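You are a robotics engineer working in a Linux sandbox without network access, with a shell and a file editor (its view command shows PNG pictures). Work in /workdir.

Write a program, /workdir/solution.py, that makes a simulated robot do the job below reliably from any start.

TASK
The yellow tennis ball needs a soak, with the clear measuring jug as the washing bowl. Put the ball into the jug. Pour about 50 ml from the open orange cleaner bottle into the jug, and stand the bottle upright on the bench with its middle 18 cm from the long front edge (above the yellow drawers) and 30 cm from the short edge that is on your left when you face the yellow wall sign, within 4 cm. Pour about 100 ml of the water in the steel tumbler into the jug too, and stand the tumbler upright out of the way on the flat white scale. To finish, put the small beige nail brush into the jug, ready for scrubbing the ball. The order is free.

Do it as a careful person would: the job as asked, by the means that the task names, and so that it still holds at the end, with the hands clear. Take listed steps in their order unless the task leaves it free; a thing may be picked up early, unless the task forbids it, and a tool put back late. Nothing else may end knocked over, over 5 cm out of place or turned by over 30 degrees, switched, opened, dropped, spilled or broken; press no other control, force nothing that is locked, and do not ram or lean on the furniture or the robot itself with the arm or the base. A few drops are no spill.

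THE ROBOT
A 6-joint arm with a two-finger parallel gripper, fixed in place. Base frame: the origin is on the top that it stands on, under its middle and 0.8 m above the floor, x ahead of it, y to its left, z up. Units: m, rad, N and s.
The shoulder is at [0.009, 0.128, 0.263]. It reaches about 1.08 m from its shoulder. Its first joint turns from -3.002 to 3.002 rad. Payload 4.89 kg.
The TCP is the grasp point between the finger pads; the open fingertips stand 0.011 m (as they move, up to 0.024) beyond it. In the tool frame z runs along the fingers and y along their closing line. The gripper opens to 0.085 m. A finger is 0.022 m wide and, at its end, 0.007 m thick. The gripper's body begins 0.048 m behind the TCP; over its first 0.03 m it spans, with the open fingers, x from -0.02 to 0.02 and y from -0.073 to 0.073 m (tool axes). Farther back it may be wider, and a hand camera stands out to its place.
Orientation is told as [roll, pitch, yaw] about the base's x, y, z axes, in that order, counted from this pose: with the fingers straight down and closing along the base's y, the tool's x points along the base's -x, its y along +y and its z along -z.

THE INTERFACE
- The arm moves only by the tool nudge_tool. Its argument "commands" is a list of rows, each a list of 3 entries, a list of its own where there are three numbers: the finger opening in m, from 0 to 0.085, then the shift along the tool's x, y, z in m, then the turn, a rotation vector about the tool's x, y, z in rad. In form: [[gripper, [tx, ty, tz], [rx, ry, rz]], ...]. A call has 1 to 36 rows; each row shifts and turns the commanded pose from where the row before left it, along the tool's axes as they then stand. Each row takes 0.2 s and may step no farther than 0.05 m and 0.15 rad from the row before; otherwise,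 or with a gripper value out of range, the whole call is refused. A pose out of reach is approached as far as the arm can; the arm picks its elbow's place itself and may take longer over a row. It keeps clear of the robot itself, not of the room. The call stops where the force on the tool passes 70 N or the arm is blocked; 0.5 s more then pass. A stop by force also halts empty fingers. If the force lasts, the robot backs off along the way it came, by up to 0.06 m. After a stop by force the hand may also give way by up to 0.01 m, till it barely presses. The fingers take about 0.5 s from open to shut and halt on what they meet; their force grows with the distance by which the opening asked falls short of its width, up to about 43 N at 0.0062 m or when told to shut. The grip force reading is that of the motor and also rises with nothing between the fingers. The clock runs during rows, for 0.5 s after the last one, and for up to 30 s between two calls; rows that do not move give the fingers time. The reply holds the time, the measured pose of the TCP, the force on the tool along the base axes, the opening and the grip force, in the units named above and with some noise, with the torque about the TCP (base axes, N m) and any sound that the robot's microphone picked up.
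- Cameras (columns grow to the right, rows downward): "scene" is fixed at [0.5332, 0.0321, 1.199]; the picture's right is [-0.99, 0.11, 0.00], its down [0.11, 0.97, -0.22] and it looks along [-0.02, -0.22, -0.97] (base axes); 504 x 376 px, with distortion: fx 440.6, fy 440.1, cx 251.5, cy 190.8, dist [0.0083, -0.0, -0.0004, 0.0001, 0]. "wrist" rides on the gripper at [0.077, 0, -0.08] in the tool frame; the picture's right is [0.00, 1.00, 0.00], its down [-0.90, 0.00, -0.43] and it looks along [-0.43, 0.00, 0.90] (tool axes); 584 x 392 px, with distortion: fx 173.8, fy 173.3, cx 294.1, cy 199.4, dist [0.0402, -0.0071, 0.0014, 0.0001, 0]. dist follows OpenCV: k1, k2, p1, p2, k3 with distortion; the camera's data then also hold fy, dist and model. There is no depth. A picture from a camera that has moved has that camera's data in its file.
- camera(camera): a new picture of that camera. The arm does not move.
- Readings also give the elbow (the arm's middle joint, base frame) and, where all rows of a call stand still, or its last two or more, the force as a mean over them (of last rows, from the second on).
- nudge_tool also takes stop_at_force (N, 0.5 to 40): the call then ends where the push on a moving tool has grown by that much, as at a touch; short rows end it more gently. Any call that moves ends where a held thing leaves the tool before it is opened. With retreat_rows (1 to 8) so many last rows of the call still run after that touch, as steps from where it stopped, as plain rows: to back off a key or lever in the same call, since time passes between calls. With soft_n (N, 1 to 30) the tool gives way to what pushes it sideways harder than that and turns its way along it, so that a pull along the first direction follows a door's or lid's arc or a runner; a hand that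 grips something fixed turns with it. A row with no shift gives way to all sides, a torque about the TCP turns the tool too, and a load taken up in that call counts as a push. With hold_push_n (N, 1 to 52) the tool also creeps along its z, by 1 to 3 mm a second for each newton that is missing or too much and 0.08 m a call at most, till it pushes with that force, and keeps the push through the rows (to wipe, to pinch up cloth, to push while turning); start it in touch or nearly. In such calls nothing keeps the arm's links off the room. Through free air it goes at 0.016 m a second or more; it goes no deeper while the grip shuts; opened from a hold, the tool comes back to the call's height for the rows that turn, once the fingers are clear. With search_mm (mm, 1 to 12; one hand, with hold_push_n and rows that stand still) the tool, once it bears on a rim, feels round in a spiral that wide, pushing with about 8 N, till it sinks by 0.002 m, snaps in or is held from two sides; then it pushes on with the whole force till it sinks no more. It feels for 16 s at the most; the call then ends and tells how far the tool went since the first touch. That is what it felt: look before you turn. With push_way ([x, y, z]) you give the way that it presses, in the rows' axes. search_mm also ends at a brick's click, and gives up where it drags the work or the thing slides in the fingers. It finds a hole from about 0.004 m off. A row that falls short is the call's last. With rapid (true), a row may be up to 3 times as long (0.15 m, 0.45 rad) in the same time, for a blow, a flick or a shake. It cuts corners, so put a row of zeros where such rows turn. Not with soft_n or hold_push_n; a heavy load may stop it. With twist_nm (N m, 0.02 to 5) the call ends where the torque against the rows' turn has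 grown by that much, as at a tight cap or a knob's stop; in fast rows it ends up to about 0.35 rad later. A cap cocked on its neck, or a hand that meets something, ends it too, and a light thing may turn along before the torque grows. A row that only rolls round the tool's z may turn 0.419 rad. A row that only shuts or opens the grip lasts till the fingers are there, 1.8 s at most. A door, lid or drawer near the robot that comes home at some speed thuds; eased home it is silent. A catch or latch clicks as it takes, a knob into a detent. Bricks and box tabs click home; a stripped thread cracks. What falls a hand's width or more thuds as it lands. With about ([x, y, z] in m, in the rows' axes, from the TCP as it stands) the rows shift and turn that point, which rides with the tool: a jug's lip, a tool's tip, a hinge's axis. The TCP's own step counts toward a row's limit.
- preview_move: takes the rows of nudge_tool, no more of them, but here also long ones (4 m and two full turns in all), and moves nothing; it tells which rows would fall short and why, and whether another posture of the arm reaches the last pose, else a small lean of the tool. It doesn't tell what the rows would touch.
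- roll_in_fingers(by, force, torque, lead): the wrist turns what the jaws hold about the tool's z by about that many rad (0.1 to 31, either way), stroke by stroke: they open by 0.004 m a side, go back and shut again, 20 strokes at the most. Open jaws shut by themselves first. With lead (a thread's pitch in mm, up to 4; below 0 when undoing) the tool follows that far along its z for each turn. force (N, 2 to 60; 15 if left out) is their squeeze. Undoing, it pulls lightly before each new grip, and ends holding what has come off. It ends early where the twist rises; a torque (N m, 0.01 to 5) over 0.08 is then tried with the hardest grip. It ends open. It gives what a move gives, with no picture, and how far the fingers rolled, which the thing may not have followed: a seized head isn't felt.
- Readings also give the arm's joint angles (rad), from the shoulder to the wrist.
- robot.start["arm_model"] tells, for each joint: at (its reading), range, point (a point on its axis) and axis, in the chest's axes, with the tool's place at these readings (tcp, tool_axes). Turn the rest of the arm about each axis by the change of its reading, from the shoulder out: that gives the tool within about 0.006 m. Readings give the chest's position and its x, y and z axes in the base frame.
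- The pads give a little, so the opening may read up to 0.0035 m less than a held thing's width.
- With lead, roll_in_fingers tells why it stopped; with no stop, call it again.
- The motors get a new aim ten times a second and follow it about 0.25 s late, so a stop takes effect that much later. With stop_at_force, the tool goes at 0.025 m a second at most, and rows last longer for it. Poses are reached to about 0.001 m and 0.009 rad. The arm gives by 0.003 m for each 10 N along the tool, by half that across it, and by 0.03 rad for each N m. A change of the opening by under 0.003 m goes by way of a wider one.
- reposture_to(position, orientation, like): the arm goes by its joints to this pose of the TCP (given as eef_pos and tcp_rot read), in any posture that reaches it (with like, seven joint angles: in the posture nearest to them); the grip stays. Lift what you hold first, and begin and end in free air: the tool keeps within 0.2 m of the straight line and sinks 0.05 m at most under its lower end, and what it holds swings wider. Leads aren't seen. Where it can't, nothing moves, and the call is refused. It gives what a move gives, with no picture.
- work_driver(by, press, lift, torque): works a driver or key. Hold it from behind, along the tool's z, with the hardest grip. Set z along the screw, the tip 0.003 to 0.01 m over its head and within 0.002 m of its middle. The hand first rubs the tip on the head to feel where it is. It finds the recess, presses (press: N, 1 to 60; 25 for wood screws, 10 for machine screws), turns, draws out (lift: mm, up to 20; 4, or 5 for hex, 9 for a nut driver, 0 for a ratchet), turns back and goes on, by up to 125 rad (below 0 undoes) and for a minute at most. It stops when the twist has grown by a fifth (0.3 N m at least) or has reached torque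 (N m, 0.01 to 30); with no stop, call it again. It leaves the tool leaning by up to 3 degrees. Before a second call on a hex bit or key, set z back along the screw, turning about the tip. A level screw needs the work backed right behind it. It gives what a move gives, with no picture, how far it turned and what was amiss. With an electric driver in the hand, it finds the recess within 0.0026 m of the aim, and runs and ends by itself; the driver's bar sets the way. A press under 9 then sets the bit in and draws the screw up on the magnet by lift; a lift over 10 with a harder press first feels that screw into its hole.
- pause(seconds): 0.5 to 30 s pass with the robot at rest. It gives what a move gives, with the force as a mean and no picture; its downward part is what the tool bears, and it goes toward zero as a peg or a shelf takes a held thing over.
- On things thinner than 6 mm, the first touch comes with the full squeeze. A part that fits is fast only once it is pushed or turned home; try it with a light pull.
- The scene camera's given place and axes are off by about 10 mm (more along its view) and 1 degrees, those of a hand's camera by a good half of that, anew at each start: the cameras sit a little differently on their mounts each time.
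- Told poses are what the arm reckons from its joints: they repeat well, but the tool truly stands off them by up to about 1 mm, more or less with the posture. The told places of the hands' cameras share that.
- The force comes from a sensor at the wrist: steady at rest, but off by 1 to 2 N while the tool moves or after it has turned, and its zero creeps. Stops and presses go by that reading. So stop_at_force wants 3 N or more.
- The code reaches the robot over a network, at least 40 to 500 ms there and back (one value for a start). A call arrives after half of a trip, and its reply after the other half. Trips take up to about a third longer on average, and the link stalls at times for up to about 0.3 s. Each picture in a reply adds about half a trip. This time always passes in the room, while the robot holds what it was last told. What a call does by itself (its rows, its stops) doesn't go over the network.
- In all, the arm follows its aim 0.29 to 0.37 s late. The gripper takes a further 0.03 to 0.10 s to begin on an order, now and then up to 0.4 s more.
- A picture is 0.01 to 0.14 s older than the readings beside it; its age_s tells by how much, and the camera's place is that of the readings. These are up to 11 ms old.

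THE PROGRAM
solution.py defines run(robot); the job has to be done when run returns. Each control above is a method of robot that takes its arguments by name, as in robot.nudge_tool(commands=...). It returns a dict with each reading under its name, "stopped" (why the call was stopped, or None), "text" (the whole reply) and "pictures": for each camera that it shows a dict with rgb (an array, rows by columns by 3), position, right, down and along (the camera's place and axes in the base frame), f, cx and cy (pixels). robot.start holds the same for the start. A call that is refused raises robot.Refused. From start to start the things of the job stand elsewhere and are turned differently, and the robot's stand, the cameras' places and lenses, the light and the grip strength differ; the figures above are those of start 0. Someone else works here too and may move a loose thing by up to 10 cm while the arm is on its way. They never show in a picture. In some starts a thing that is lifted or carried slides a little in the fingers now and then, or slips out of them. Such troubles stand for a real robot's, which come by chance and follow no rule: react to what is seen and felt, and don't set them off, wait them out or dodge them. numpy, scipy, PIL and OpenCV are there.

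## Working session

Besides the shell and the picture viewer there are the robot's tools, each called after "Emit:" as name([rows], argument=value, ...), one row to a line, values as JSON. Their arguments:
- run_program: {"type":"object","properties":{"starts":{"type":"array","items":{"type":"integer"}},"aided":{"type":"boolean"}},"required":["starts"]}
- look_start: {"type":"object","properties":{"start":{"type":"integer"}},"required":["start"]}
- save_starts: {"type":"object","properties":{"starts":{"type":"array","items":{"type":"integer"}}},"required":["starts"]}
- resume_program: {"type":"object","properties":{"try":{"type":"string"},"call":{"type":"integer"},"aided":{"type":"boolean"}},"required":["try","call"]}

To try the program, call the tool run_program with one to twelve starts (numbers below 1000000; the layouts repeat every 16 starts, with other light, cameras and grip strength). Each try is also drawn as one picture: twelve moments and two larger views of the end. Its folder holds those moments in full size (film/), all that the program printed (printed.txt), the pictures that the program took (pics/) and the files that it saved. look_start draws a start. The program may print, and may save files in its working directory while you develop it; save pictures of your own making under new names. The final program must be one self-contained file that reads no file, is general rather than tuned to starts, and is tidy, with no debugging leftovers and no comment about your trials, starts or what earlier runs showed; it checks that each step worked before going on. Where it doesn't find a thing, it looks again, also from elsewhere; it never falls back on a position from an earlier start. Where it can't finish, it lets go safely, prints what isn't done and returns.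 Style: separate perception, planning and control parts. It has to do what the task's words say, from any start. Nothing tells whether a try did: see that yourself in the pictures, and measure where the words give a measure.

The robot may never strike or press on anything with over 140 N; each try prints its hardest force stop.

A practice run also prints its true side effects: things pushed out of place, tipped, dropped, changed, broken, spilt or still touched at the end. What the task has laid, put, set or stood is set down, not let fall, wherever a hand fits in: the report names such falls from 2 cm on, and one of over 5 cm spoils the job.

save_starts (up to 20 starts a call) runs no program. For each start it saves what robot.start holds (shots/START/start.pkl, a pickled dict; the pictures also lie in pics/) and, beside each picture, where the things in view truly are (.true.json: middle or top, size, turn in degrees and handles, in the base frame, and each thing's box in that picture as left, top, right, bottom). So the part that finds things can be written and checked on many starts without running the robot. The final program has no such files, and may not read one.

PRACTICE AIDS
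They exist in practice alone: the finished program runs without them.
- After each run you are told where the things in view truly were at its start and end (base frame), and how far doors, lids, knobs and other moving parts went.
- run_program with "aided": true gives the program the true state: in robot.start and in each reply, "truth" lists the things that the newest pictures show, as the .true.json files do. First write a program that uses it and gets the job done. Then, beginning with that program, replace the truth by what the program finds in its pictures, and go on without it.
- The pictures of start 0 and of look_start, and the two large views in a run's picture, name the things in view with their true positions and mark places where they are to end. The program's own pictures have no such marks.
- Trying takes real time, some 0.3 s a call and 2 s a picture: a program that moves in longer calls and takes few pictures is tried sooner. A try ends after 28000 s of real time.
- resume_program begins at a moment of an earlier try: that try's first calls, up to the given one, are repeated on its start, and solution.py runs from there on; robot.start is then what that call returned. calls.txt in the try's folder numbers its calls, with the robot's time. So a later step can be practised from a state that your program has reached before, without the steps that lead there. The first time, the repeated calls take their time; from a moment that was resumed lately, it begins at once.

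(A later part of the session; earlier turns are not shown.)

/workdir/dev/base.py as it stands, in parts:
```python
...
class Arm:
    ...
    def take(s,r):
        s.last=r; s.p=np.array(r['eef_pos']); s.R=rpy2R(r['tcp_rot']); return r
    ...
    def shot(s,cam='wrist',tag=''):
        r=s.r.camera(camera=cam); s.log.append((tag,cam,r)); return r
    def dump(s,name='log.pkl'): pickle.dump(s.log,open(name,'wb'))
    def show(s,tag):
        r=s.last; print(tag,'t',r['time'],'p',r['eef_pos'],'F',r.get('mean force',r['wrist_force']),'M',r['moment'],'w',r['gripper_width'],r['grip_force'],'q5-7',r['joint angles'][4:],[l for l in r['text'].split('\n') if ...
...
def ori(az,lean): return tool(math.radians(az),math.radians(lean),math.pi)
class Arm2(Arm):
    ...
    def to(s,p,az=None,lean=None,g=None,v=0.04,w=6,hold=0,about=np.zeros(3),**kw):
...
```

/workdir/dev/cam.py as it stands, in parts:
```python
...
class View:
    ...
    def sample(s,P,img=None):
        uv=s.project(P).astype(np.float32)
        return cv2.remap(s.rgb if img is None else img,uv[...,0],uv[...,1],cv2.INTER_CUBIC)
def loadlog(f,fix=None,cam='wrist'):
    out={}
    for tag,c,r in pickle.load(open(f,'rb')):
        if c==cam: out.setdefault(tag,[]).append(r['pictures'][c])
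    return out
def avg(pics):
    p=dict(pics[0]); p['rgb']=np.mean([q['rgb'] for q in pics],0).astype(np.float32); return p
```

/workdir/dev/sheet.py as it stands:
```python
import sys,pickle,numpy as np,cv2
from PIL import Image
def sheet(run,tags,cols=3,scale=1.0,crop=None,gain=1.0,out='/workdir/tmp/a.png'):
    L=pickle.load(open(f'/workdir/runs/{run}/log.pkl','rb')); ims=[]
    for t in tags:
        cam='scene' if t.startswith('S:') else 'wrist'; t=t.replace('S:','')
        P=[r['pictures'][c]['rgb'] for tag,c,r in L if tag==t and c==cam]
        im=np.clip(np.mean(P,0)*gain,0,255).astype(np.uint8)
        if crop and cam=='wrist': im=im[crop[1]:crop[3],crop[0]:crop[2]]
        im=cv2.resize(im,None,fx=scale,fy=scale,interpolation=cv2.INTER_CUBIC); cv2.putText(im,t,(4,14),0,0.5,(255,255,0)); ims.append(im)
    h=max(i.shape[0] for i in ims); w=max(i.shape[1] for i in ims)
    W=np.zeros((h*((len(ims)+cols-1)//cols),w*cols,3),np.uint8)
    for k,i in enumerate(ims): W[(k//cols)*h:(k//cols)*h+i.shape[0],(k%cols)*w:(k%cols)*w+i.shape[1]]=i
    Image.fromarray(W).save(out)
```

Emit:
run_program(starts=[0,16,32,2,10,11], aided=true)

```text
start 0: the program ran to its end; ended at 121 s after 63 calls; force stops 0; side effects: none; picture: runs/011_start0/film.png
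truly, at the start (base frame, m): tennis ball middle [0.648, 0.029, 0.033], turned 97.0 degrees; measuring jug middle [0.77, -0.035, 0.073], turned 90.0 degrees; cleaner bottle middle [0.6, -0.08, 0.124], turned 90.0 degrees; cleaning bench top top [0.58, -0.24, 0.0], turned 90.0 degrees; steel tumbler middle [0.375, 0.022, 0.053], turned -170.0 degrees; kitchen scale pan top [0.4, -0.518, 0.018], turned -180.0 degrees; nail brush middle [0.505, -0.083, 0.017], turned 105.0 degrees
truly, at the end (base frame, m): tennis ball middle [0.648, 0.029, 0.033], turned 97.0 degrees; measuring jug middle [0.77, -0.035, 0.073], turned 90.0 degrees; cleaner bottle middle [0.6, -0.08, 0.124], turned 90.0 degrees; cleaning bench top top [0.58, -0.24, 0.0], turned 90.0 degrees; steel tumbler middle [0.377, 0.021, 0.053], turned -170.0 degrees; kitchen scale pan top [0.4, -0.518, 0.018], turned -180.0 degrees; nail brush middle [0.505, -0.083, 0.017], turned 105.0 degrees; short two and a half kilo dumbbell middle [0.28, -0.26, 0.059], turned -180.0 degrees; middle bench drawer middle [0.59, -0.03, -0.14], slid to 0.0 (shut 0.0, open 0.36); short five kilo dumbbell middle [0.52, -0.26, 0.073], turned -180.0 degrees; bench wipes pack lid middle [0.029, -0.245, 0.055], turned to -0.0 degrees (shut 0.0, open 150.0); wipes pack middle [0.03, -0.245, 0.024], turned 180.0 degrees; kitchen scale tare button middle [0.345, -0.414, 0.019], slid to -0.0 (shut 0.0, open 0.002); drawn wet wipe middle [0.743, -0.226, 0.013], its own corners [[0.76, -0.233, 0.0], [0.733, -0.197, 0.001], [0.758, -0.276, 0.002], [0.797, -0.239, 0.0]], 19% lying open
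truly, parts that move: right bench drawer slides from 0 (shut) to 360 (open) mm: 0 at the start, 0 to 0 on the way, 0 at the end; middle bench drawer slides from 0 (shut) to 360 (open) mm: 0 at the start, 0 to 0 on the way, 0 at the end; bench wipes pack lid turns from 0 (shut) to 150 (open) degrees: -0 at the start, -0 to -0 on the way, -0 at the end; kitchen scale tare button slides from 0 (shut) to 2 (open) mm: -0 at the start, -0 to -0 on the way, -0 at the end
pre ([0.375, 0.022, 0.053], 0)
0 0.02 t 13.9 17.2 w 0.0689 39.3 z 0.2445 (array([ 0.   , -0.001, -0.022]), 1) []
1 0.02 t 22.6 25.9 w 0.0689 38.3 z 0.245 (array([ 0.   ,  0.   , -0.022]), 0) []
pre ([0.375, 0.022, 0.053], 0)
2 0.01 t 41.1 46.1 w 0.0676 38.0 z 0.2452 (array([ 0.001, -0.001, -0.023]), 0) []
3 0.03 t 51.2 54.0 w 0.0676 37.7 z 0.2442 (array([ 0.001, -0.001, -0.023]), 0) []
pre ([0.375, 0.021, 0.053], 0)
4 0.02 t 69.1 72.4 w 0.0695 39.4 z 0.2441 (array([ 0.   ,  0.001, -0.022]), 0) []
5 0.04 t 77.8 80.3 w 0.0693 37.9 z 0.2446 (array([ 0.   ,  0.001, -0.023]), 0) []
pre ([0.376, 0.022, 0.053], 0)
6 0.005 t 95.6 104.9 w 0.068 39.4 z 0.2445 (array([ 0.   , -0.001, -0.022]), 1) []
7 0.02 t 110.2 113.5 w 0.068 38.9 z 0.245 (array([ 0.001, -0.001, -0.023]), 0) []

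start 16: the program ran to its end; ended at 106 s after 63 calls; force stops 0; side effects: none; picture: runs/011_start16/film.png
truly, at the start (base frame, m): tennis ball middle [0.648, 0.029, 0.033], turned 97.0 degrees; measuring jug middle [0.77, -0.035, 0.073], turned 90.0 degrees; cleaner bottle middle [0.6, -0.08, 0.124], turned 90.0 degrees; cleaning bench top top [0.58, -0.24, 0.0], turned 90.0 degrees; steel tumbler middle [0.375, 0.022, 0.053], turned -170.0 degrees; kitchen scale pan top [0.4, -0.518, 0.018], turned -180.0 degrees; nail brush middle [0.505, -0.083, 0.017], turned 105.0 degrees; short five kilo dumbbell middle [0.52, -0.26, 0.073], turned -180.0 degrees; spray bottle trigger middle [0.72, -0.483, 0.225], turned to -0.0 degrees (shut 0.0, open 20.0); drawn wet wipe middle [0.743, -0.226, 0.013], its own corners [[0.76, -0.233, 0.0], [0.734, -0.197, 0.001], [0.758, -0.276, 0.002], [0.797, -0.239, 0.0]], 19% lying open
truly, at the end (base frame, m): tennis ball middle [0.648, 0.029, 0.033], turned 97.0 degrees; measuring jug middle [0.77, -0.035, 0.073], turned 90.0 degrees; cleaner bottle middle [0.6, -0.08, 0.124], turned 90.0 degrees; cleaning bench top top [0.58, -0.24, 0.0], turned 90.0 degrees; steel tumbler middle [0.377, 0.021, 0.053], turned -171.0 degrees; kitchen scale pan top [0.4, -0.518, 0.018], turned -180.0 degrees; nail brush middle [0.505, -0.083, 0.017], turned 105.0 degrees; short two and a half kilo dumbbell middle [0.28, -0.26, 0.059], turned -180.0 degrees; right bench drawer middle [0.177, -0.03, -0.14], slid to 0.0 (shut 0.0, open 0.36); middle bench drawer middle [0.59, -0.03, -0.14], slid to 0.0 (shut 0.0, open 0.36); short five kilo dumbbell middle [0.52, -0.26, 0.073], turned -180.0 degrees; bench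 wipes pack lid middle [0.029, -0.245, 0.055], turned to -0.0 degrees (shut 0.0, open 150.0); kitchen scale tare button middle [0.345, -0.414, 0.019], slid to -0.0 (shut 0.0, open 0.002); wipes pack middle [0.03, -0.245, 0.024], turned -180.0 degrees; drawn wet wipe middle [0.743, -0.226, 0.013], its own corners [[0.76, -0.233, 0.0], [0.734, -0.197, 0.001], [0.758, -0.276, 0.002], [0.797, -0.239, 0.0]], 19% lying open
truly, parts that move: spray bottle trigger turns from 0 (shut) to 20 (open) degrees: -0 at the start, -0 to -0 on the way, -0 at the end; right bench drawer slides from 0 (shut) to 360 (open) mm: 0 at the start, 0 to 0 on the way, 0 at the end; middle bench drawer slides from 0 (shut) to 360 (open) mm: 0 at the start, 0 to 0 on the way, 0 at the end; bench wipes pack lid turns from 0 (shut) to 150 (open) degrees: -0 at the start, -0 to -0 on the way, -0 at the end; kitchen scale tare button slides from 0 (shut) to 2 (open) mm: -0 at the start, -0 to -0 on the way, -0 at the end
pre ([0.375, 0.022, 0.053], 0)
0 0.02 t 12.4 15.6 w 0.0688 38.8 z 0.2446 (array([ 0.   , -0.001, -0.022]), 0) []
1 0.02 t 20.1 23.2 w 0.0688 38.1 z 0.2455 (array([ 0.001, -0.001, -0.022]), 0) []
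pre ([0.376, 0.021, 0.053], 0)
2 0.01 t 35.7 40.4 w 0.0688 38.9 z 0.2443 (array([ 0.001, -0.   , -0.022]), 0) []
3 0.03 t 45.0 47.5 w 0.0684 38.5 z 0.245 (array([-0.   , -0.   , -0.023]), 0) []
pre ([0.376, 0.021, 0.053], 0)
4 0.02 t 60.1 63.2 w 0.0692 38.9 z 0.2453 (array([ 0.001, -0.001, -0.022]), 0) []
5 0.04 t 67.8 70.1 w 0.0688 38.3 z 0.2447 (array([ 0.   , -0.   , -0.023]), 0) []
pre ([0.376, 0.022, 0.053], 0)
6 0.005 t 82.9 91.7 w 0.0688 38.6 z 0.2448 (array([ 0.001, -0.001, -0.022]), 0) []
7 0.02 t 96.3 99.5 w 0.0684 38.7 z 0.2451 (array([ 0.   , -0.001, -0.023]), 0) []

start 32: the program ran to its end; ended at 104 s after 63 calls; force stops 0; side effects: none; picture: runs/011_start32/film.png
truly, at the start (base frame, m): tennis ball middle [0.648, 0.029, 0.033], turned 97.0 degrees; measuring jug middle [0.77, -0.035, 0.073], turned 90.0 degrees; cleaner bottle middle [0.6, -0.08, 0.124], turned 90.0 degrees; cleaning bench top top [0.58, -0.24, 0.0], turned 90.0 degrees; steel tumbler middle [0.375, 0.022, 0.053], turned -170.0 degrees; kitchen scale pan top [0.4, -0.518, 0.018], turned -180.0 degrees; nail brush middle [0.505, -0.083, 0.017], turned 105.0 degrees; short five kilo dumbbell middle [0.52, -0.26, 0.073], turned -180.0 degrees; spray bottle trigger middle [0.72, -0.483, 0.225], turned to -0.0 degrees (shut 0.0, open 20.0); drawn wet wipe middle [0.743, -0.226, 0.013], its own corners [[0.76, -0.233, 0.0], [0.734, -0.197, 0.001], [0.758, -0.276, 0.002], [0.797, -0.239, 0.0]], 19% lying open
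truly, at the end (base frame, m): tennis ball middle [0.648, 0.029, 0.033], turned 97.0 degrees; measuring jug middle [0.77, -0.035, 0.073], turned 90.0 degrees; cleaner bottle middle [0.6, -0.08, 0.124], turned 90.0 degrees; cleaning bench top top [0.58, -0.24, 0.0], turned 90.0 degrees; steel tumbler middle [0.378, 0.02, 0.053], turned -171.0 degrees; kitchen scale pan top [0.4, -0.518, 0.018], turned -180.0 degrees; nail brush middle [0.505, -0.083, 0.017], turned 105.0 degrees; short two and a half kilo dumbbell middle [0.28, -0.26, 0.059], turned -180.0 degrees; short five kilo dumbbell middle [0.52, -0.26, 0.073], turned -180.0 degrees; bench wipes pack lid middle [0.029, -0.245, 0.055], turned to -0.0 degrees (shut 0.0, open 150.0); wipes pack middle [0.03, -0.245, 0.024], turned -180.0 degrees; drawn wet wipe middle [0.743, -0.226, 0.013], its own corners [[0.76, -0.233, 0.0], [0.734, -0.197, 0.001], [0.758, -0.276, 0.002], [0.797, -0.239, 0.0]], 19% lying open
truly, parts that move: spray bottle trigger turns from 0 (shut) to 20 (open) degrees: -0 at the start, -0 to -0 on the way, -0 at the end; right bench drawer slides from 0 (shut) to 360 (open) mm: 0 at the start, 0 to 0 on the way, 0 at the end; middle bench drawer slides from 0 (shut) to 360 (open) mm: 0 at the start, 0 to 0 on the way, 0 at the end; bench wipes pack lid turns from 0 (shut) to 150 (open) degrees: -0 at the start, -0 to -0 on the way, -0 at the end; kitchen scale tare button slides from 0 (shut) to 2 (open) mm: -0 at the start, -0 to -0 on the way, -0 at the end
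pre ([0.375, 0.022, 0.053], 0)
0 0.02 t 11.9 15.0 w 0.0688 40.1 z 0.2444 (array([-0.   ,  0.001, -0.023]), 0) []
1 0.02 t 19.4 22.5 w 0.0684 39.6 z 0.2447 (array([ 0.   ,  0.001, -0.023]), 0) []
pre ([0.376, 0.022, 0.053], 0)
2 0.01 t 35.0 39.7 w 0.068 40.2 z 0.2426 (array([-0.   , -0.001, -0.024]), 0) []
3 0.03 t 44.2 46.7 w 0.068 39.6 z 0.2444 (array([-0.   , -0.001, -0.023]), 0) []
pre ([0.377, 0.021, 0.053], 0)
4 0.02 t 59.3 62.4 w 0.0684 40.3 z 0.2454 (array([ 0.   , -0.001, -0.022]), 0) []
5 0.04 t 66.9 69.2 w 0.0684 39.9 z 0.2446 (array([-0.001, -0.001, -0.023]), 1) []
pre ([0.378, 0.02, 0.053], 0)
6 0.005 t 81.8 90.6 w 0.0684 39.9 z 0.2449 (array([ 0.   ,  0.   , -0.023]), 1) []
7 0.02 t 95.1 98.2 w 0.0684 40.1 z 0.245 (array([ 0.   , -0.001, -0.023]), 0) []

start 2: the program ran to its end; ended at 111 s after 63 calls; force stops 0; side effects: none; picture: runs/011_start2/film.png
truly, at the start (base frame, m): tennis ball middle [0.576, 0.041, 0.033], turned -76.0 degrees; measuring jug middle [0.72, -0.035, 0.073], turned 90.0 degrees; cleaner bottle middle [0.544, -0.066, 0.124], turned 35.0 degrees; cleaning bench top top [0.53, -0.24, 0.0], turned 90.0 degrees; steel tumbler middle [0.371, 0.016, 0.053], turned -174.0 degrees; kitchen scale pan top [0.35, -0.518, 0.018], turned -180.0 degrees; nail brush middle [0.422, -0.098, 0.017], turned 20.0 degrees; spray bottle trigger middle [0.67, -0.483, 0.225], turned to -0.0 degrees (shut 0.0, open 20.0); short five kilo dumbbell middle [0.47, -0.26, 0.073], turned -180.0 degrees; surface spray bottle middle [0.67, -0.52, 0.135], turned -90.0 degrees; sponge middle [0.7, -0.38, 0.016]; drawn wet wipe middle [0.693, -0.226, 0.013], its own corners [[0.71, -0.233, 0.0], [0.684, -0.197, 0.001], [0.708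, -0.276, 0.002], [0.747, -0.239, 0.0]], 19% lying open
truly, at the end (base frame, m): tennis ball middle [0.576, 0.041, 0.033], turned -76.0 degrees; measuring jug middle [0.72, -0.035, 0.073], turned 90.0 degrees; cleaner bottle middle [0.544, -0.066, 0.124], turned 35.0 degrees; cleaning bench top top [0.53, -0.24, 0.0], turned 90.0 degrees; steel tumbler middle [0.376, 0.015, 0.053], turned -176.0 degrees; kitchen scale pan top [0.35, -0.518, 0.018], turned -180.0 degrees; nail brush middle [0.422, -0.098, 0.017], turned 20.0 degrees; middle bench drawer middle [0.54, -0.03, -0.14], slid to 0.0 (shut 0.0, open 0.36); short five kilo dumbbell middle [0.47, -0.26, 0.073], turned -180.0 degrees; short two and a half kilo dumbbell middle [0.23, -0.26, 0.059], turned -180.0 degrees; drawn wet wipe middle [0.693, -0.226, 0.013], its own corners [[0.71, -0.233, 0.0], [0.684, -0.197, 0.001], [0.708, -0.276, 0.002], [0.747, -0.239, 0.0]], 19% lying open; kitchen scale tare button middle [0.295, -0.414, 0.019], slid to -0.0 (shut 0.0, open 0.002)
truly, parts that move: spray bottle trigger turns from 0 (shut) to 20 (open) degrees: -0 at the start, -0 to -0 on the way, -0 at the end; middle bench drawer slides from 0 (shut) to 360 (open) mm: 0 at the start, 0 to 0 on the way, 0 at the end; right bench drawer slides from 0 (shut) to 360 (open) mm: 0 at the start, 0 to 0 on the way, 0 at the end; kitchen scale tare button slides from 0 (shut) to 2 (open) mm: -0 at the start, -0 to -0 on the way, -0 at the end
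pre ([0.371, 0.016, 0.053], 0)
0 0.02 t 12.8 16.0 w 0.0673 29.8 z 0.244 (array([ 0.001, -0.001, -0.023]), 1) []
1 0.02 t 20.7 23.9 w 0.0673 29.5 z 0.2452 (array([ 0.   , -0.001, -0.023]), 1) []
pre ([0.372, 0.016, 0.053], 0)
2 0.01 t 37.4 42.2 w 0.0683 29.3 z 0.2451 (array([ 0.   , -0.   , -0.022]), 1) []
3 0.03 t 47.0 49.6 w 0.068 28.1 z 0.2449 (array([ 0.001,  0.   , -0.023]), 0) []
pre ([0.374, 0.016, 0.053], 0)
4 0.02 t 63.2 66.5 w 0.068 28.9 z 0.245 (array([ 0.001, -0.001, -0.022]), 1) []
5 0.04 t 71.3 73.7 w 0.068 29.3 z 0.2452 (array([ 0.   , -0.001, -0.022]), 1) []
pre ([0.375, 0.015, 0.053], 0)
6 0.005 t 87.3 96.4 w 0.0677 30.1 z 0.2448 (array([ 0.001, -0.   , -0.023]), 1) []
7 0.02 t 101.1 104.3 w 0.0673 29.3 z 0.2445 (array([ 0.001,  0.   , -0.023]), 1) []

start 10: the program ran to its end; ended at 129 s after 63 calls; force stops 0; side effects: none; picture: runs/011_start10/film.png
truly, at the start (base frame, m): tennis ball middle [0.601, 0.072, 0.033], turned -172.0 degrees; measuring jug middle [0.72, -0.035, 0.073], turned 90.0 degrees; cleaner bottle middle [0.55, -0.08, 0.124], turned 90.0 degrees; cleaning bench top top [0.53, -0.24, 0.0], turned 90.0 degrees; steel tumbler middle [0.344, 0.062, 0.053], turned 74.0 degrees; kitchen scale pan top [0.35, -0.518, 0.018], turned -180.0 degrees; nail brush middle [0.457, -0.098, 0.017], turned -86.0 degrees; spray bottle trigger middle [0.67, -0.483, 0.225], turned to -0.0 degrees (shut 0.0, open 20.0); short five kilo dumbbell middle [0.47, -0.26, 0.073], turned -180.0 degrees
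truly, at the end (base frame, m): tennis ball middle [0.601, 0.072, 0.033], turned -172.0 degrees; measuring jug middle [0.72, -0.035, 0.073], turned 90.0 degrees; cleaner bottle middle [0.55, -0.08, 0.124], turned 90.0 degrees; cleaning bench top top [0.53, -0.24, 0.0], turned 90.0 degrees; steel tumbler middle [0.343, 0.061, 0.053], turned 75.0 degrees; kitchen scale pan top [0.35, -0.518, 0.018], turned -180.0 degrees; nail brush middle [0.457, -0.098, 0.017], turned -86.0 degrees; middle bench drawer middle [0.54, -0.03, -0.14], slid to 0.0 (shut 0.0, open 0.36); short two and a half kilo dumbbell middle [0.23, -0.26, 0.059], turned -180.0 degrees; short five kilo dumbbell middle [0.47, -0.26, 0.073], turned -180.0 degrees
truly, parts that move: spray bottle trigger turns from 0 (shut) to 20 (open) degrees: -0 at the start, -0 to -0 on the way, -0 at the end; kitchen scale tare button slides from 0 (shut) to 2 (open) mm: -0 at the start, -0 to -0 on the way, -0 at the end; middle bench drawer slides from 0 (shut) to 360 (open) mm: 0 at the start, 0 to 0 on the way, 0 at the end; right bench drawer slides from 0 (shut) to 360 (open) mm: 0 at the start, 0 to 0 on the way, 0 at the end
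pre ([0.344, 0.062, 0.053], 0)
0 0.02 t 15.0 18.4 w 0.0672 21.5 z 0.2441 (array([ 0.   , -0.001, -0.023]), 0) []
1 0.02 t 24.0 27.5 w 0.0668 20.9 z 0.2451 (array([-0.   , -0.001, -0.023]), 0) []
pre ([0.344, 0.061, 0.053], 0)
2 0.01 t 43.9 49.2 w 0.0688 22.0 z 0.2459 (array([ 0.001, -0.   , -0.022]), 0) []
3 0.03 t 54.8 57.7 w 0.0684 21.9 z 0.2451 (array([ 0.   , -0.001, -0.022]), 0) []
pre ([0.345, 0.061, 0.053], 0)
4 0.02 t 74.3 77.8 w 0.0672 19.5 z 0.245 (array([-0.001, -0.   , -0.024]), 1) []
5 0.04 t 83.3 86.0 w 0.0668 18.7 z 0.245 (array([-0.001,  0.   , -0.024]), 1) []
pre ([0.344, 0.061, 0.053], 0)
6 0.005 t 102.4 111.9 w 0.0676 20.8 z 0.2456 (array([ 0.   , -0.   , -0.023]), 0) []
7 0.02 t 117.4 120.9 w 0.0668 20.2 z 0.2446 (array([ 0.   ,  0.   , -0.024]), 1) []

start 11: the program ran to its end; ended at 113 s after 63 calls; force stops 0; side effects: none; picture: runs/011_start11/film.png
truly, at the start (base frame, m): tennis ball middle [0.782, 0.11, 0.033], turned 16.0 degrees; measuring jug middle [0.771, -0.055, 0.073], turned 32.0 degrees; cleaner bottle middle [0.585, -0.08, 0.124], turned 104.0 degrees; cleaning bench top top [0.58, -0.24, 0.0], turned 90.0 degrees; steel tumbler middle [0.375, 0.047, 0.053], turned 173.0 degrees; kitchen scale pan top [0.4, -0.518, 0.018], turned -180.0 degrees; nail brush middle [0.601, 0.063, 0.017], turned 174.0 degrees; short two and a half kilo dumbbell middle [0.28, -0.26, 0.059], turned -180.0 degrees; kitchen scale tare button middle [0.345, -0.414, 0.019], slid to -0.0 (shut 0.0, open 0.002); kitchen scale middle [0.4, -0.5, 0.009], turned -180.0 degrees; short five kilo dumbbell middle [0.52, -0.26, 0.073], turned -180.0 degrees; spray bottle trigger middle [0.72, -0.483, 0.225], turned to -0.0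 degrees (shut 0.0, open 20.0); dial middle [0.08, -0.53, 0.048], turned to 0.0 degrees (shut 0.0, open 355.0)
truly, at the end (base frame, m): tennis ball middle [0.782, 0.11, 0.033], turned 16.0 degrees; measuring jug middle [0.771, -0.055, 0.073], turned 32.0 degrees; cleaner bottle middle [0.585, -0.08, 0.124], turned 104.0 degrees; cleaning bench top top [0.58, -0.24, 0.0], turned 90.0 degrees; steel tumbler middle [0.368, 0.044, 0.053], turned 176.0 degrees; kitchen scale pan top [0.4, -0.518, 0.018], turned -180.0 degrees; nail brush middle [0.601, 0.063, 0.017], turned 174.0 degrees; short two and a half kilo dumbbell middle [0.28, -0.26, 0.059], turned -180.0 degrees; short five kilo dumbbell middle [0.52, -0.26, 0.073], turned -180.0 degrees; bench wipes pack lid middle [0.029, -0.245, 0.055], turned to -0.0 degrees (shut 0.0, open 150.0)
truly, parts that move: kitchen scale tare button slides from 0 (shut) to 2 (open) mm: -0 at the start, -0 to -0 on the way, -0 at the end; spray bottle trigger turns from 0 (shut) to 20 (open) degrees: -0 at the start, -0 to -0 on the way, -0 at the end; dial turns from 0 (shut) to 355 (open) degrees: 0 at the start, 0 to 0 on the way, 0 at the end; right bench drawer slides from 0 (shut) to 360 (open) mm: 0 at the start, 0 to 0 on the way, 0 at the end; middle bench drawer slides from 0 (shut) to 360 (open) mm: 0 at the start, 0 to 0 on the way, 0 at the end; bench wipes pack lid turns from 0 (shut) to 150 (open) degrees: -0 at the start, -0 to -0 on the way, -0 at the end
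pre ([0.375, 0.047, 0.053], 0)
0 0.02 t 13.0 16.2 w 0.0687 18.6 z 0.2444 (array([-0.001, -0.001, -0.022]), 0) []
1 0.02 t 21.3 24.5 w 0.0679 16.8 z 0.2447 (array([-0.001, -0.   , -0.023]), 1) []
pre ([0.374, 0.047, 0.053], 0)
2 0.01 t 38.5 44.0 w 0.0661 21.3 z 0.2435 (array([-0.001, -0.002, -0.024]), 2) []
3 0.03 t 48.8 51.4 w 0.0661 21.0 z 0.2448 (array([-0.001, -0.001, -0.025]), 1) []
pre ([0.372, 0.045, 0.053], 0)
4 0.02 t 65.1 68.3 w 0.0667 18.9 z 0.2436 (array([-0.001, -0.001, -0.024]), 0) []
5 0.04 t 73.2 75.8 w 0.0667 18.4 z 0.2451 (array([ 0.   , -0.001, -0.024]), 0) []
pre ([0.37, 0.045, 0.053], 0)
6 0.005 t 89.6 98.7 w 0.0667 18.0 z 0.2454 (array([-0.001, -0.001, -0.024]), 1) []
7 0.02 t 103.4 106.7 w 0.0667 18.4 z 0.2448 (array([-0.001, -0.001, -0.024]), 1) []
```

```bash
cd /workdir; grep -a '^lift' runs/006_start0/printed.txt | cut -c330-; cat > dev/e9.py <<'E'
def run(robot):
    a=Arm2(robot); d=math.radians; H=0.148; L=58
    tr={t['name']:t for t in robot.start['truth']}; bx=tr['cleaner bottle']['centre'][0]; dx=bx-0.6
    T=np.array([bx,-0.074,H]); R=ori(270,L)
    a.to([a.p[0],a.p[1],0.45]); a.to([bx,0.2,0.42],270,20)
    a.to(T-R[:,2]*0.15,270,L); a.to(T,v=0.01,stop_at_force=6); a.to(T,g=0,hold=4); a.shot(tag='grip'); a.show('grip')
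    a.to(T+[0,0,0.17],v=0.015); a.shot(tag='lift')
    lip=R.T@(np.array([bx,-0.096,0.233])-T); AZ=290
    J=np.array([0.77+dx,-0.05,0]); 
    def tilt(th,z,**k): return a.to(J+[0,0,z],AZ,L-th,about=lip,**k)
    def see(tag):
        r=a.shot(tag=tag); r['t']=a.last['time']; r['R']=a.R; r['p']=a.p; return [t['tilt'] for t in r['truth'] if 'cleaner' in t['name']]
    tilt(0,0.41,v=0.02,w=3); tilt(40,0.37,v=0.02,w=2); tilt(60,0.29,v=0.02,w=2); o=see('t60'); tilt(75,0.24,v=0.01,w=1); o+=see('t75'); tilt(85,0.21,v=0.01,w=1); o+=see('t85')
    for th in (88,91,94,96,98):
        tilt(th,0.2,v=0.01,w=0.5); o+=see('u%d'%th)
    for k in range(6):
        a.take(robot.pause(seconds=0.5)); o+=see('h%d'%k)
    for th in (94,90,86,82,78):
        tilt(th,0.2+max(0,88-th)*0.003,v=0.01,w=1); o+=see('d%d'%th)
    for k in range(3):
        a.take(robot.pause(seconds=0.5)); o+=see('e%d'%k)
    print(o)
    tilt(60,0.29,v=0.02,w=3); see('b60'); tilt(40,0.37,v=0.02,w=3); tilt(0,0.41,v=0.02,w=3); print(see('b0'))
    off=R.T@(np.array([bx,-0.08,0])-T)
    a.to([0.55+dx,-0.05,0.2],250,about=off,v=0.025,w=3); S=np.array([0.4+dx,-0.518,0.018]); a.to(S+[0,0,0.18],about=off,v=0.025); a.to(S+[0,0,0.02],about=off,v=0.02)
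    a.to(S-[0,0,0.01],about=off,v=0.002,stop_at_force=3); p=a.p.copy(); a.to(p,g=0.085,hold=4); a.to(p-a.R[:,2]*0.14,v=0.02,hold=3); a.shot(tag='w1')
    a.dump()
E
cat dev/base.py dev/e9.py > solution.py
```

```text
2.147, 2.178, -1.466]} [] []
```

Emit:
run_program(starts=[10], aided=true)

```text
start 10: the program ran to its end; ended at 115 s after 66 calls; force stops 0; side effects: none; picture: runs/012_start10/film.png
truly, at the start (base frame, m): tennis ball middle [0.601, 0.072, 0.033], turned -172.0 degrees; measuring jug middle [0.72, -0.035, 0.073], turned 90.0 degrees; cleaner bottle middle [0.55, -0.08, 0.124], turned 90.0 degrees; cleaning bench top top [0.53, -0.24, 0.0], turned 90.0 degrees; steel tumbler middle [0.344, 0.062, 0.053], turned 74.0 degrees; kitchen scale pan top [0.35, -0.518, 0.018], turned -180.0 degrees; nail brush middle [0.457, -0.098, 0.017], turned -86.0 degrees; spray bottle trigger middle [0.67, -0.483, 0.225], turned to -0.0 degrees (shut 0.0, open 20.0); short five kilo dumbbell middle [0.47, -0.26, 0.073], turned -180.0 degrees
truly, at the end (base frame, m): tennis ball middle [0.601, 0.072, 0.033], turned -172.0 degrees; measuring jug middle [0.72, -0.035, 0.073], turned 90.0 degrees; cleaner bottle middle [0.35, -0.519, 0.142], turned 70.0 degrees; cleaning bench top top [0.53, -0.24, 0.0], turned 90.0 degrees; steel tumbler middle [0.344, 0.062, 0.053], turned 74.0 degrees; nail brush middle [0.457, -0.098, 0.017], turned -86.0 degrees; short five kilo dumbbell middle [0.47, -0.26, 0.073], turned -180.0 degrees; kitchen scale tare button middle [0.295, -0.414, 0.019], slid to -0.0 (shut 0.0, open 0.002); kitchen scale middle [0.35, -0.5, 0.009], turned -180.0 degrees; short two and a half kilo dumbbell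 middle [0.23, -0.26, 0.059], turned -180.0 degrees; spray bottle trigger middle [0.67, -0.483, 0.225], turned to -0.0 degrees (shut 0.0, open 20.0); surface spray bottle middle [0.67, -0.52, 0.135], turned -90.0 degrees; sponge middle [0.7, -0.38, 0.016]; drawn wet wipe middle [0.693, -0.226, 0.013], its own corners [[0.71, -0.233, 0.0], [0.684, -0.197, 0.001], [0.708, -0.276, 0.002], [0.747, -0.239, 0.0]], 19% lying open; dial middle [0.03, -0.53, 0.048], turned to 0.0 degrees (shut 0.0, open 355.0); kitchen timer middle [0.03, -0.53, 0.017], turned -180.0 degrees
truly, parts that move: spray bottle trigger turns from 0 (shut) to 20 (open) degrees: -0 at the start, -0 to -0 on the way, -0 at the end; kitchen scale tare button slides from 0 (shut) to 2 (open) mm: -0 at the start, -0 to -0 on the way, -0 at the end; middle bench drawer slides from 0 (shut) to 360 (open) mm: 0 at the start, 0 to 0 on the way, 0 at the end; left bench drawer slides from 0 (shut) to 360 (open) mm: 0 at the start, 0 to 0 on the way, 0 at the end; dial turns from 0 (shut) to 355 (open) degrees: 0 at the start, 0 to 0 on the way, 0 at the end
grip t 17.2 p [0.5499, -0.0737, 0.1481] F [-0.23, 0.09, -0.13] M [-0.01, 0.0, -0.01] w 0.0612 24.7 q5-7 [2.693, 2.583, -1.58] []
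[60, 76, 85, 88, 91, 94, 96, 98, 98, 98, 98, 98, 98, 98, 95, 90, 86, 82, 78, 78, 78, 78]
[1]
```

```bash
cd /workdir; cd dev; python3 -c "
from sheet import *
sheet('012_start10',['t85','u88','u91','u94','u96','u98','h0','h2','h5','d94','d90','d86','d82','d78','e0','e2','b60','w1'],6,1.0,crop=(160,0,430,330),gain=1.3)
print([(t,r.get('t')) for t,c,r in pickle.load(open('/workdir/runs/012_start10/log.pkl','rb'))])"
```

```text
[('grip', None), ('lift', None), ('t60', 32.8), ('t75', 37.4), ('t85', 41.1), ('u88', 43.9), ('u91', 46.7), ('u94', 49.6), ('u96', 52.0), ('u98', 54.4), ('h0', 56.4), ('h1', 58.3), ('h2', 60.2), ('h3', 62.1), ('h4', 64.1), ('h5', 66.0), ('d94', 68.4), ('d90', 70.9), ('d86', 73.3), ('d82', 75.7), ('d78', 78.2), ('e0', 80.1), ('e1', 82.0), ('e2', 83.9), ('b60', 86.7), ('b0', 93.6), ('w1', None)]
```

View /workdir/tmp/a.png

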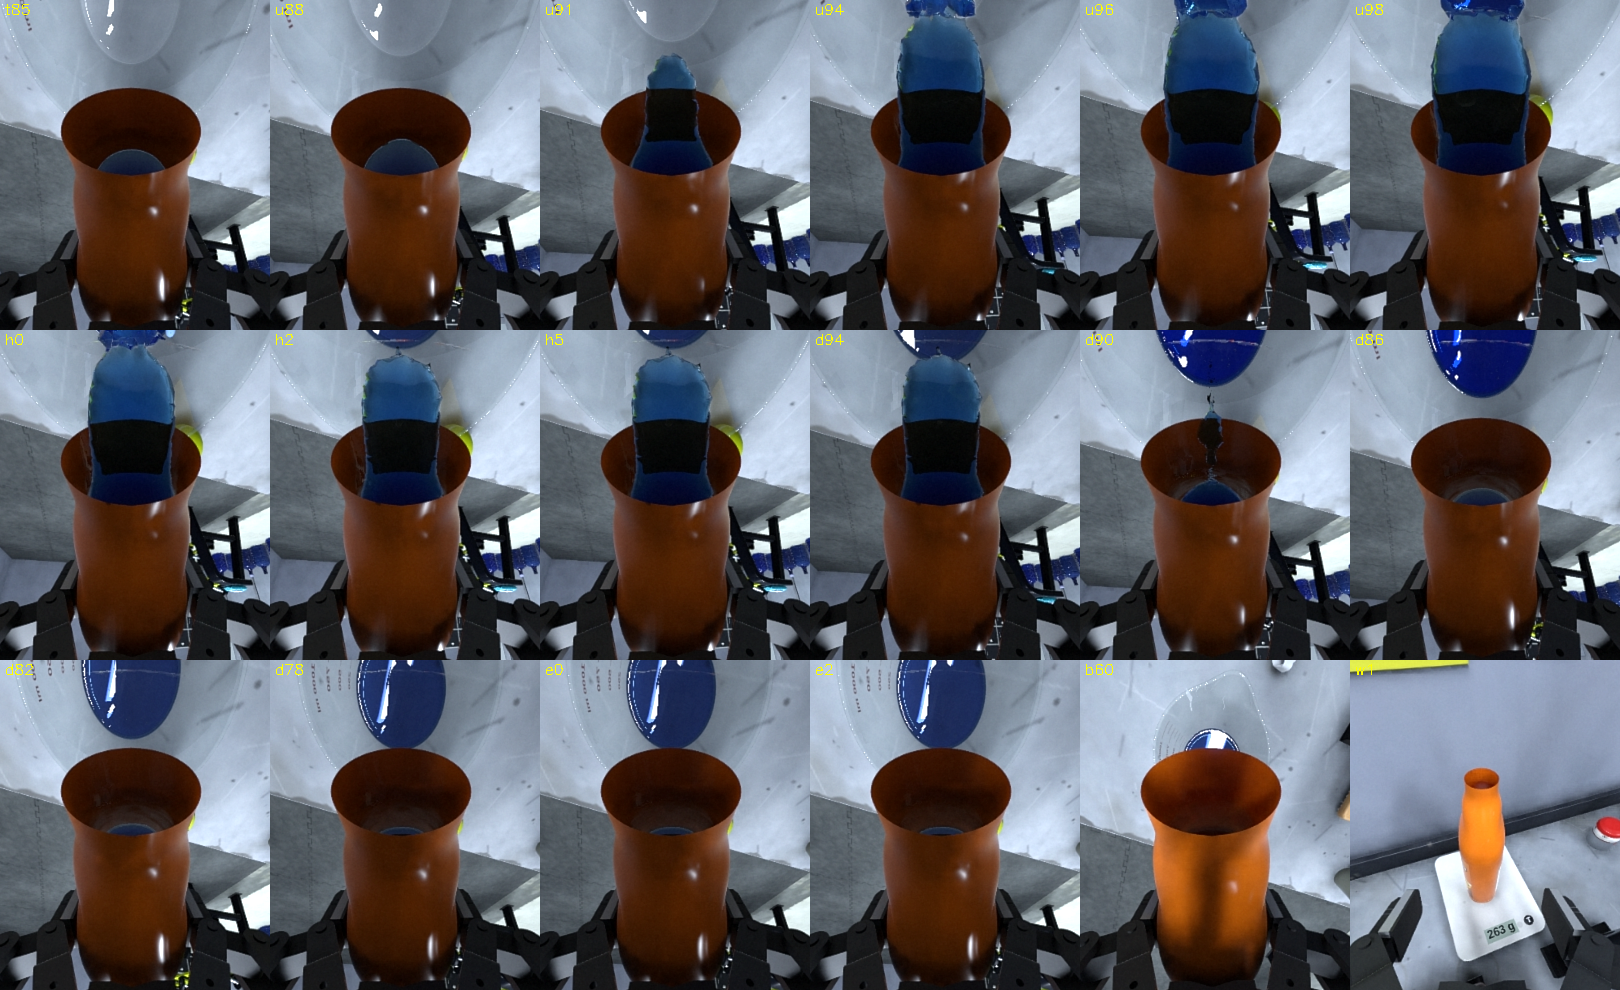

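```bash
cd /workdir; cat > tmp/p.py <<'E'
exec(open('dev/base.py').read()); exec(open('dev/cam.py').read())
from PIL import Image
fix=np.load('tmp/fix0.npy')
L=loadlog('runs/005_start0/log.pkl'); L3=loadlog('runs/003_start0/log.pkl')
def ortho(pics,c,w,z,res,gain=1.,lo=0,grid=0.02):
    v=View(avg(pics),fix); s=np.arange(-w,w,res); X,Y=np.meshgrid(c[0]+s,c[1]-s)
    im=np.clip((v.sample(np.stack([X,Y,X*0+z],-1))-lo)*gain,0,255).astype(np.uint8).copy()
    for t in np.arange(-10,11)*grid:
        x=int((t+w)/res); cv2.line(im,(x,0),(x,10 if abs(t)>1e-6 else 25),(255,0,0)); cv2.line(im,(0,x),(10 if abs(t)>1e-6 else 25,x),(255,0,0))
    return im
a=ortho(L['jtop'],[0.77,-0.05],0.11,0.145,0.0004,3,80)
for r in (0.06,): cv2.circle(a,(275,275),int(r/0.0004),(255,0,0),1)
b=ortho(L['jtop'],[0.77,-0.05],0.11,0.004,0.0004,3,80); cv2.circle(b,(275,275),int(0.05/0.0004),(255,0,0),1)
v=View(avg(L3['t1']),fix)
s=np.arange(-0.11,0.11,0.0004); Y,Z=np.meshgrid(-0.05+s,0.08-s)
c=np.clip((View(avg(L3['t3b']+L3['t3b']),fix).sample(np.stack([Y*0+0.77,Y,Z],-1))-80)*3,0,255).astype(np.uint8)
L7=loadlog('runs/007_start0/log.pkl')
d=ortho(L7['lift0_0.17'],[0.1,0],0.275,0.1,0.001,2.5,0,0.05)
Image.fromarray(np.hstack([a,b,d])).save('tmp/a.png')
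# pedestal corners by triangulation from scene pictures
ims=[]
for i,box in ((5,(130,0,300,150)),(8,(110,0,290,130)),(13,(0,160,190,310))):
    im=Image.open(f'shots/{i}/pics/000_scene.png').crop(box); ims.append(np.array(im.resize((im.width*3,im.height*3),Image.BICUBIC))[:390]*1.8)
Image.fromarray(np.clip(np.hstack(ims),0,255).astype(np.uint8)).save('tmp/b.png')
E
python3 tmp/p.py
```

```text
(no output)
```

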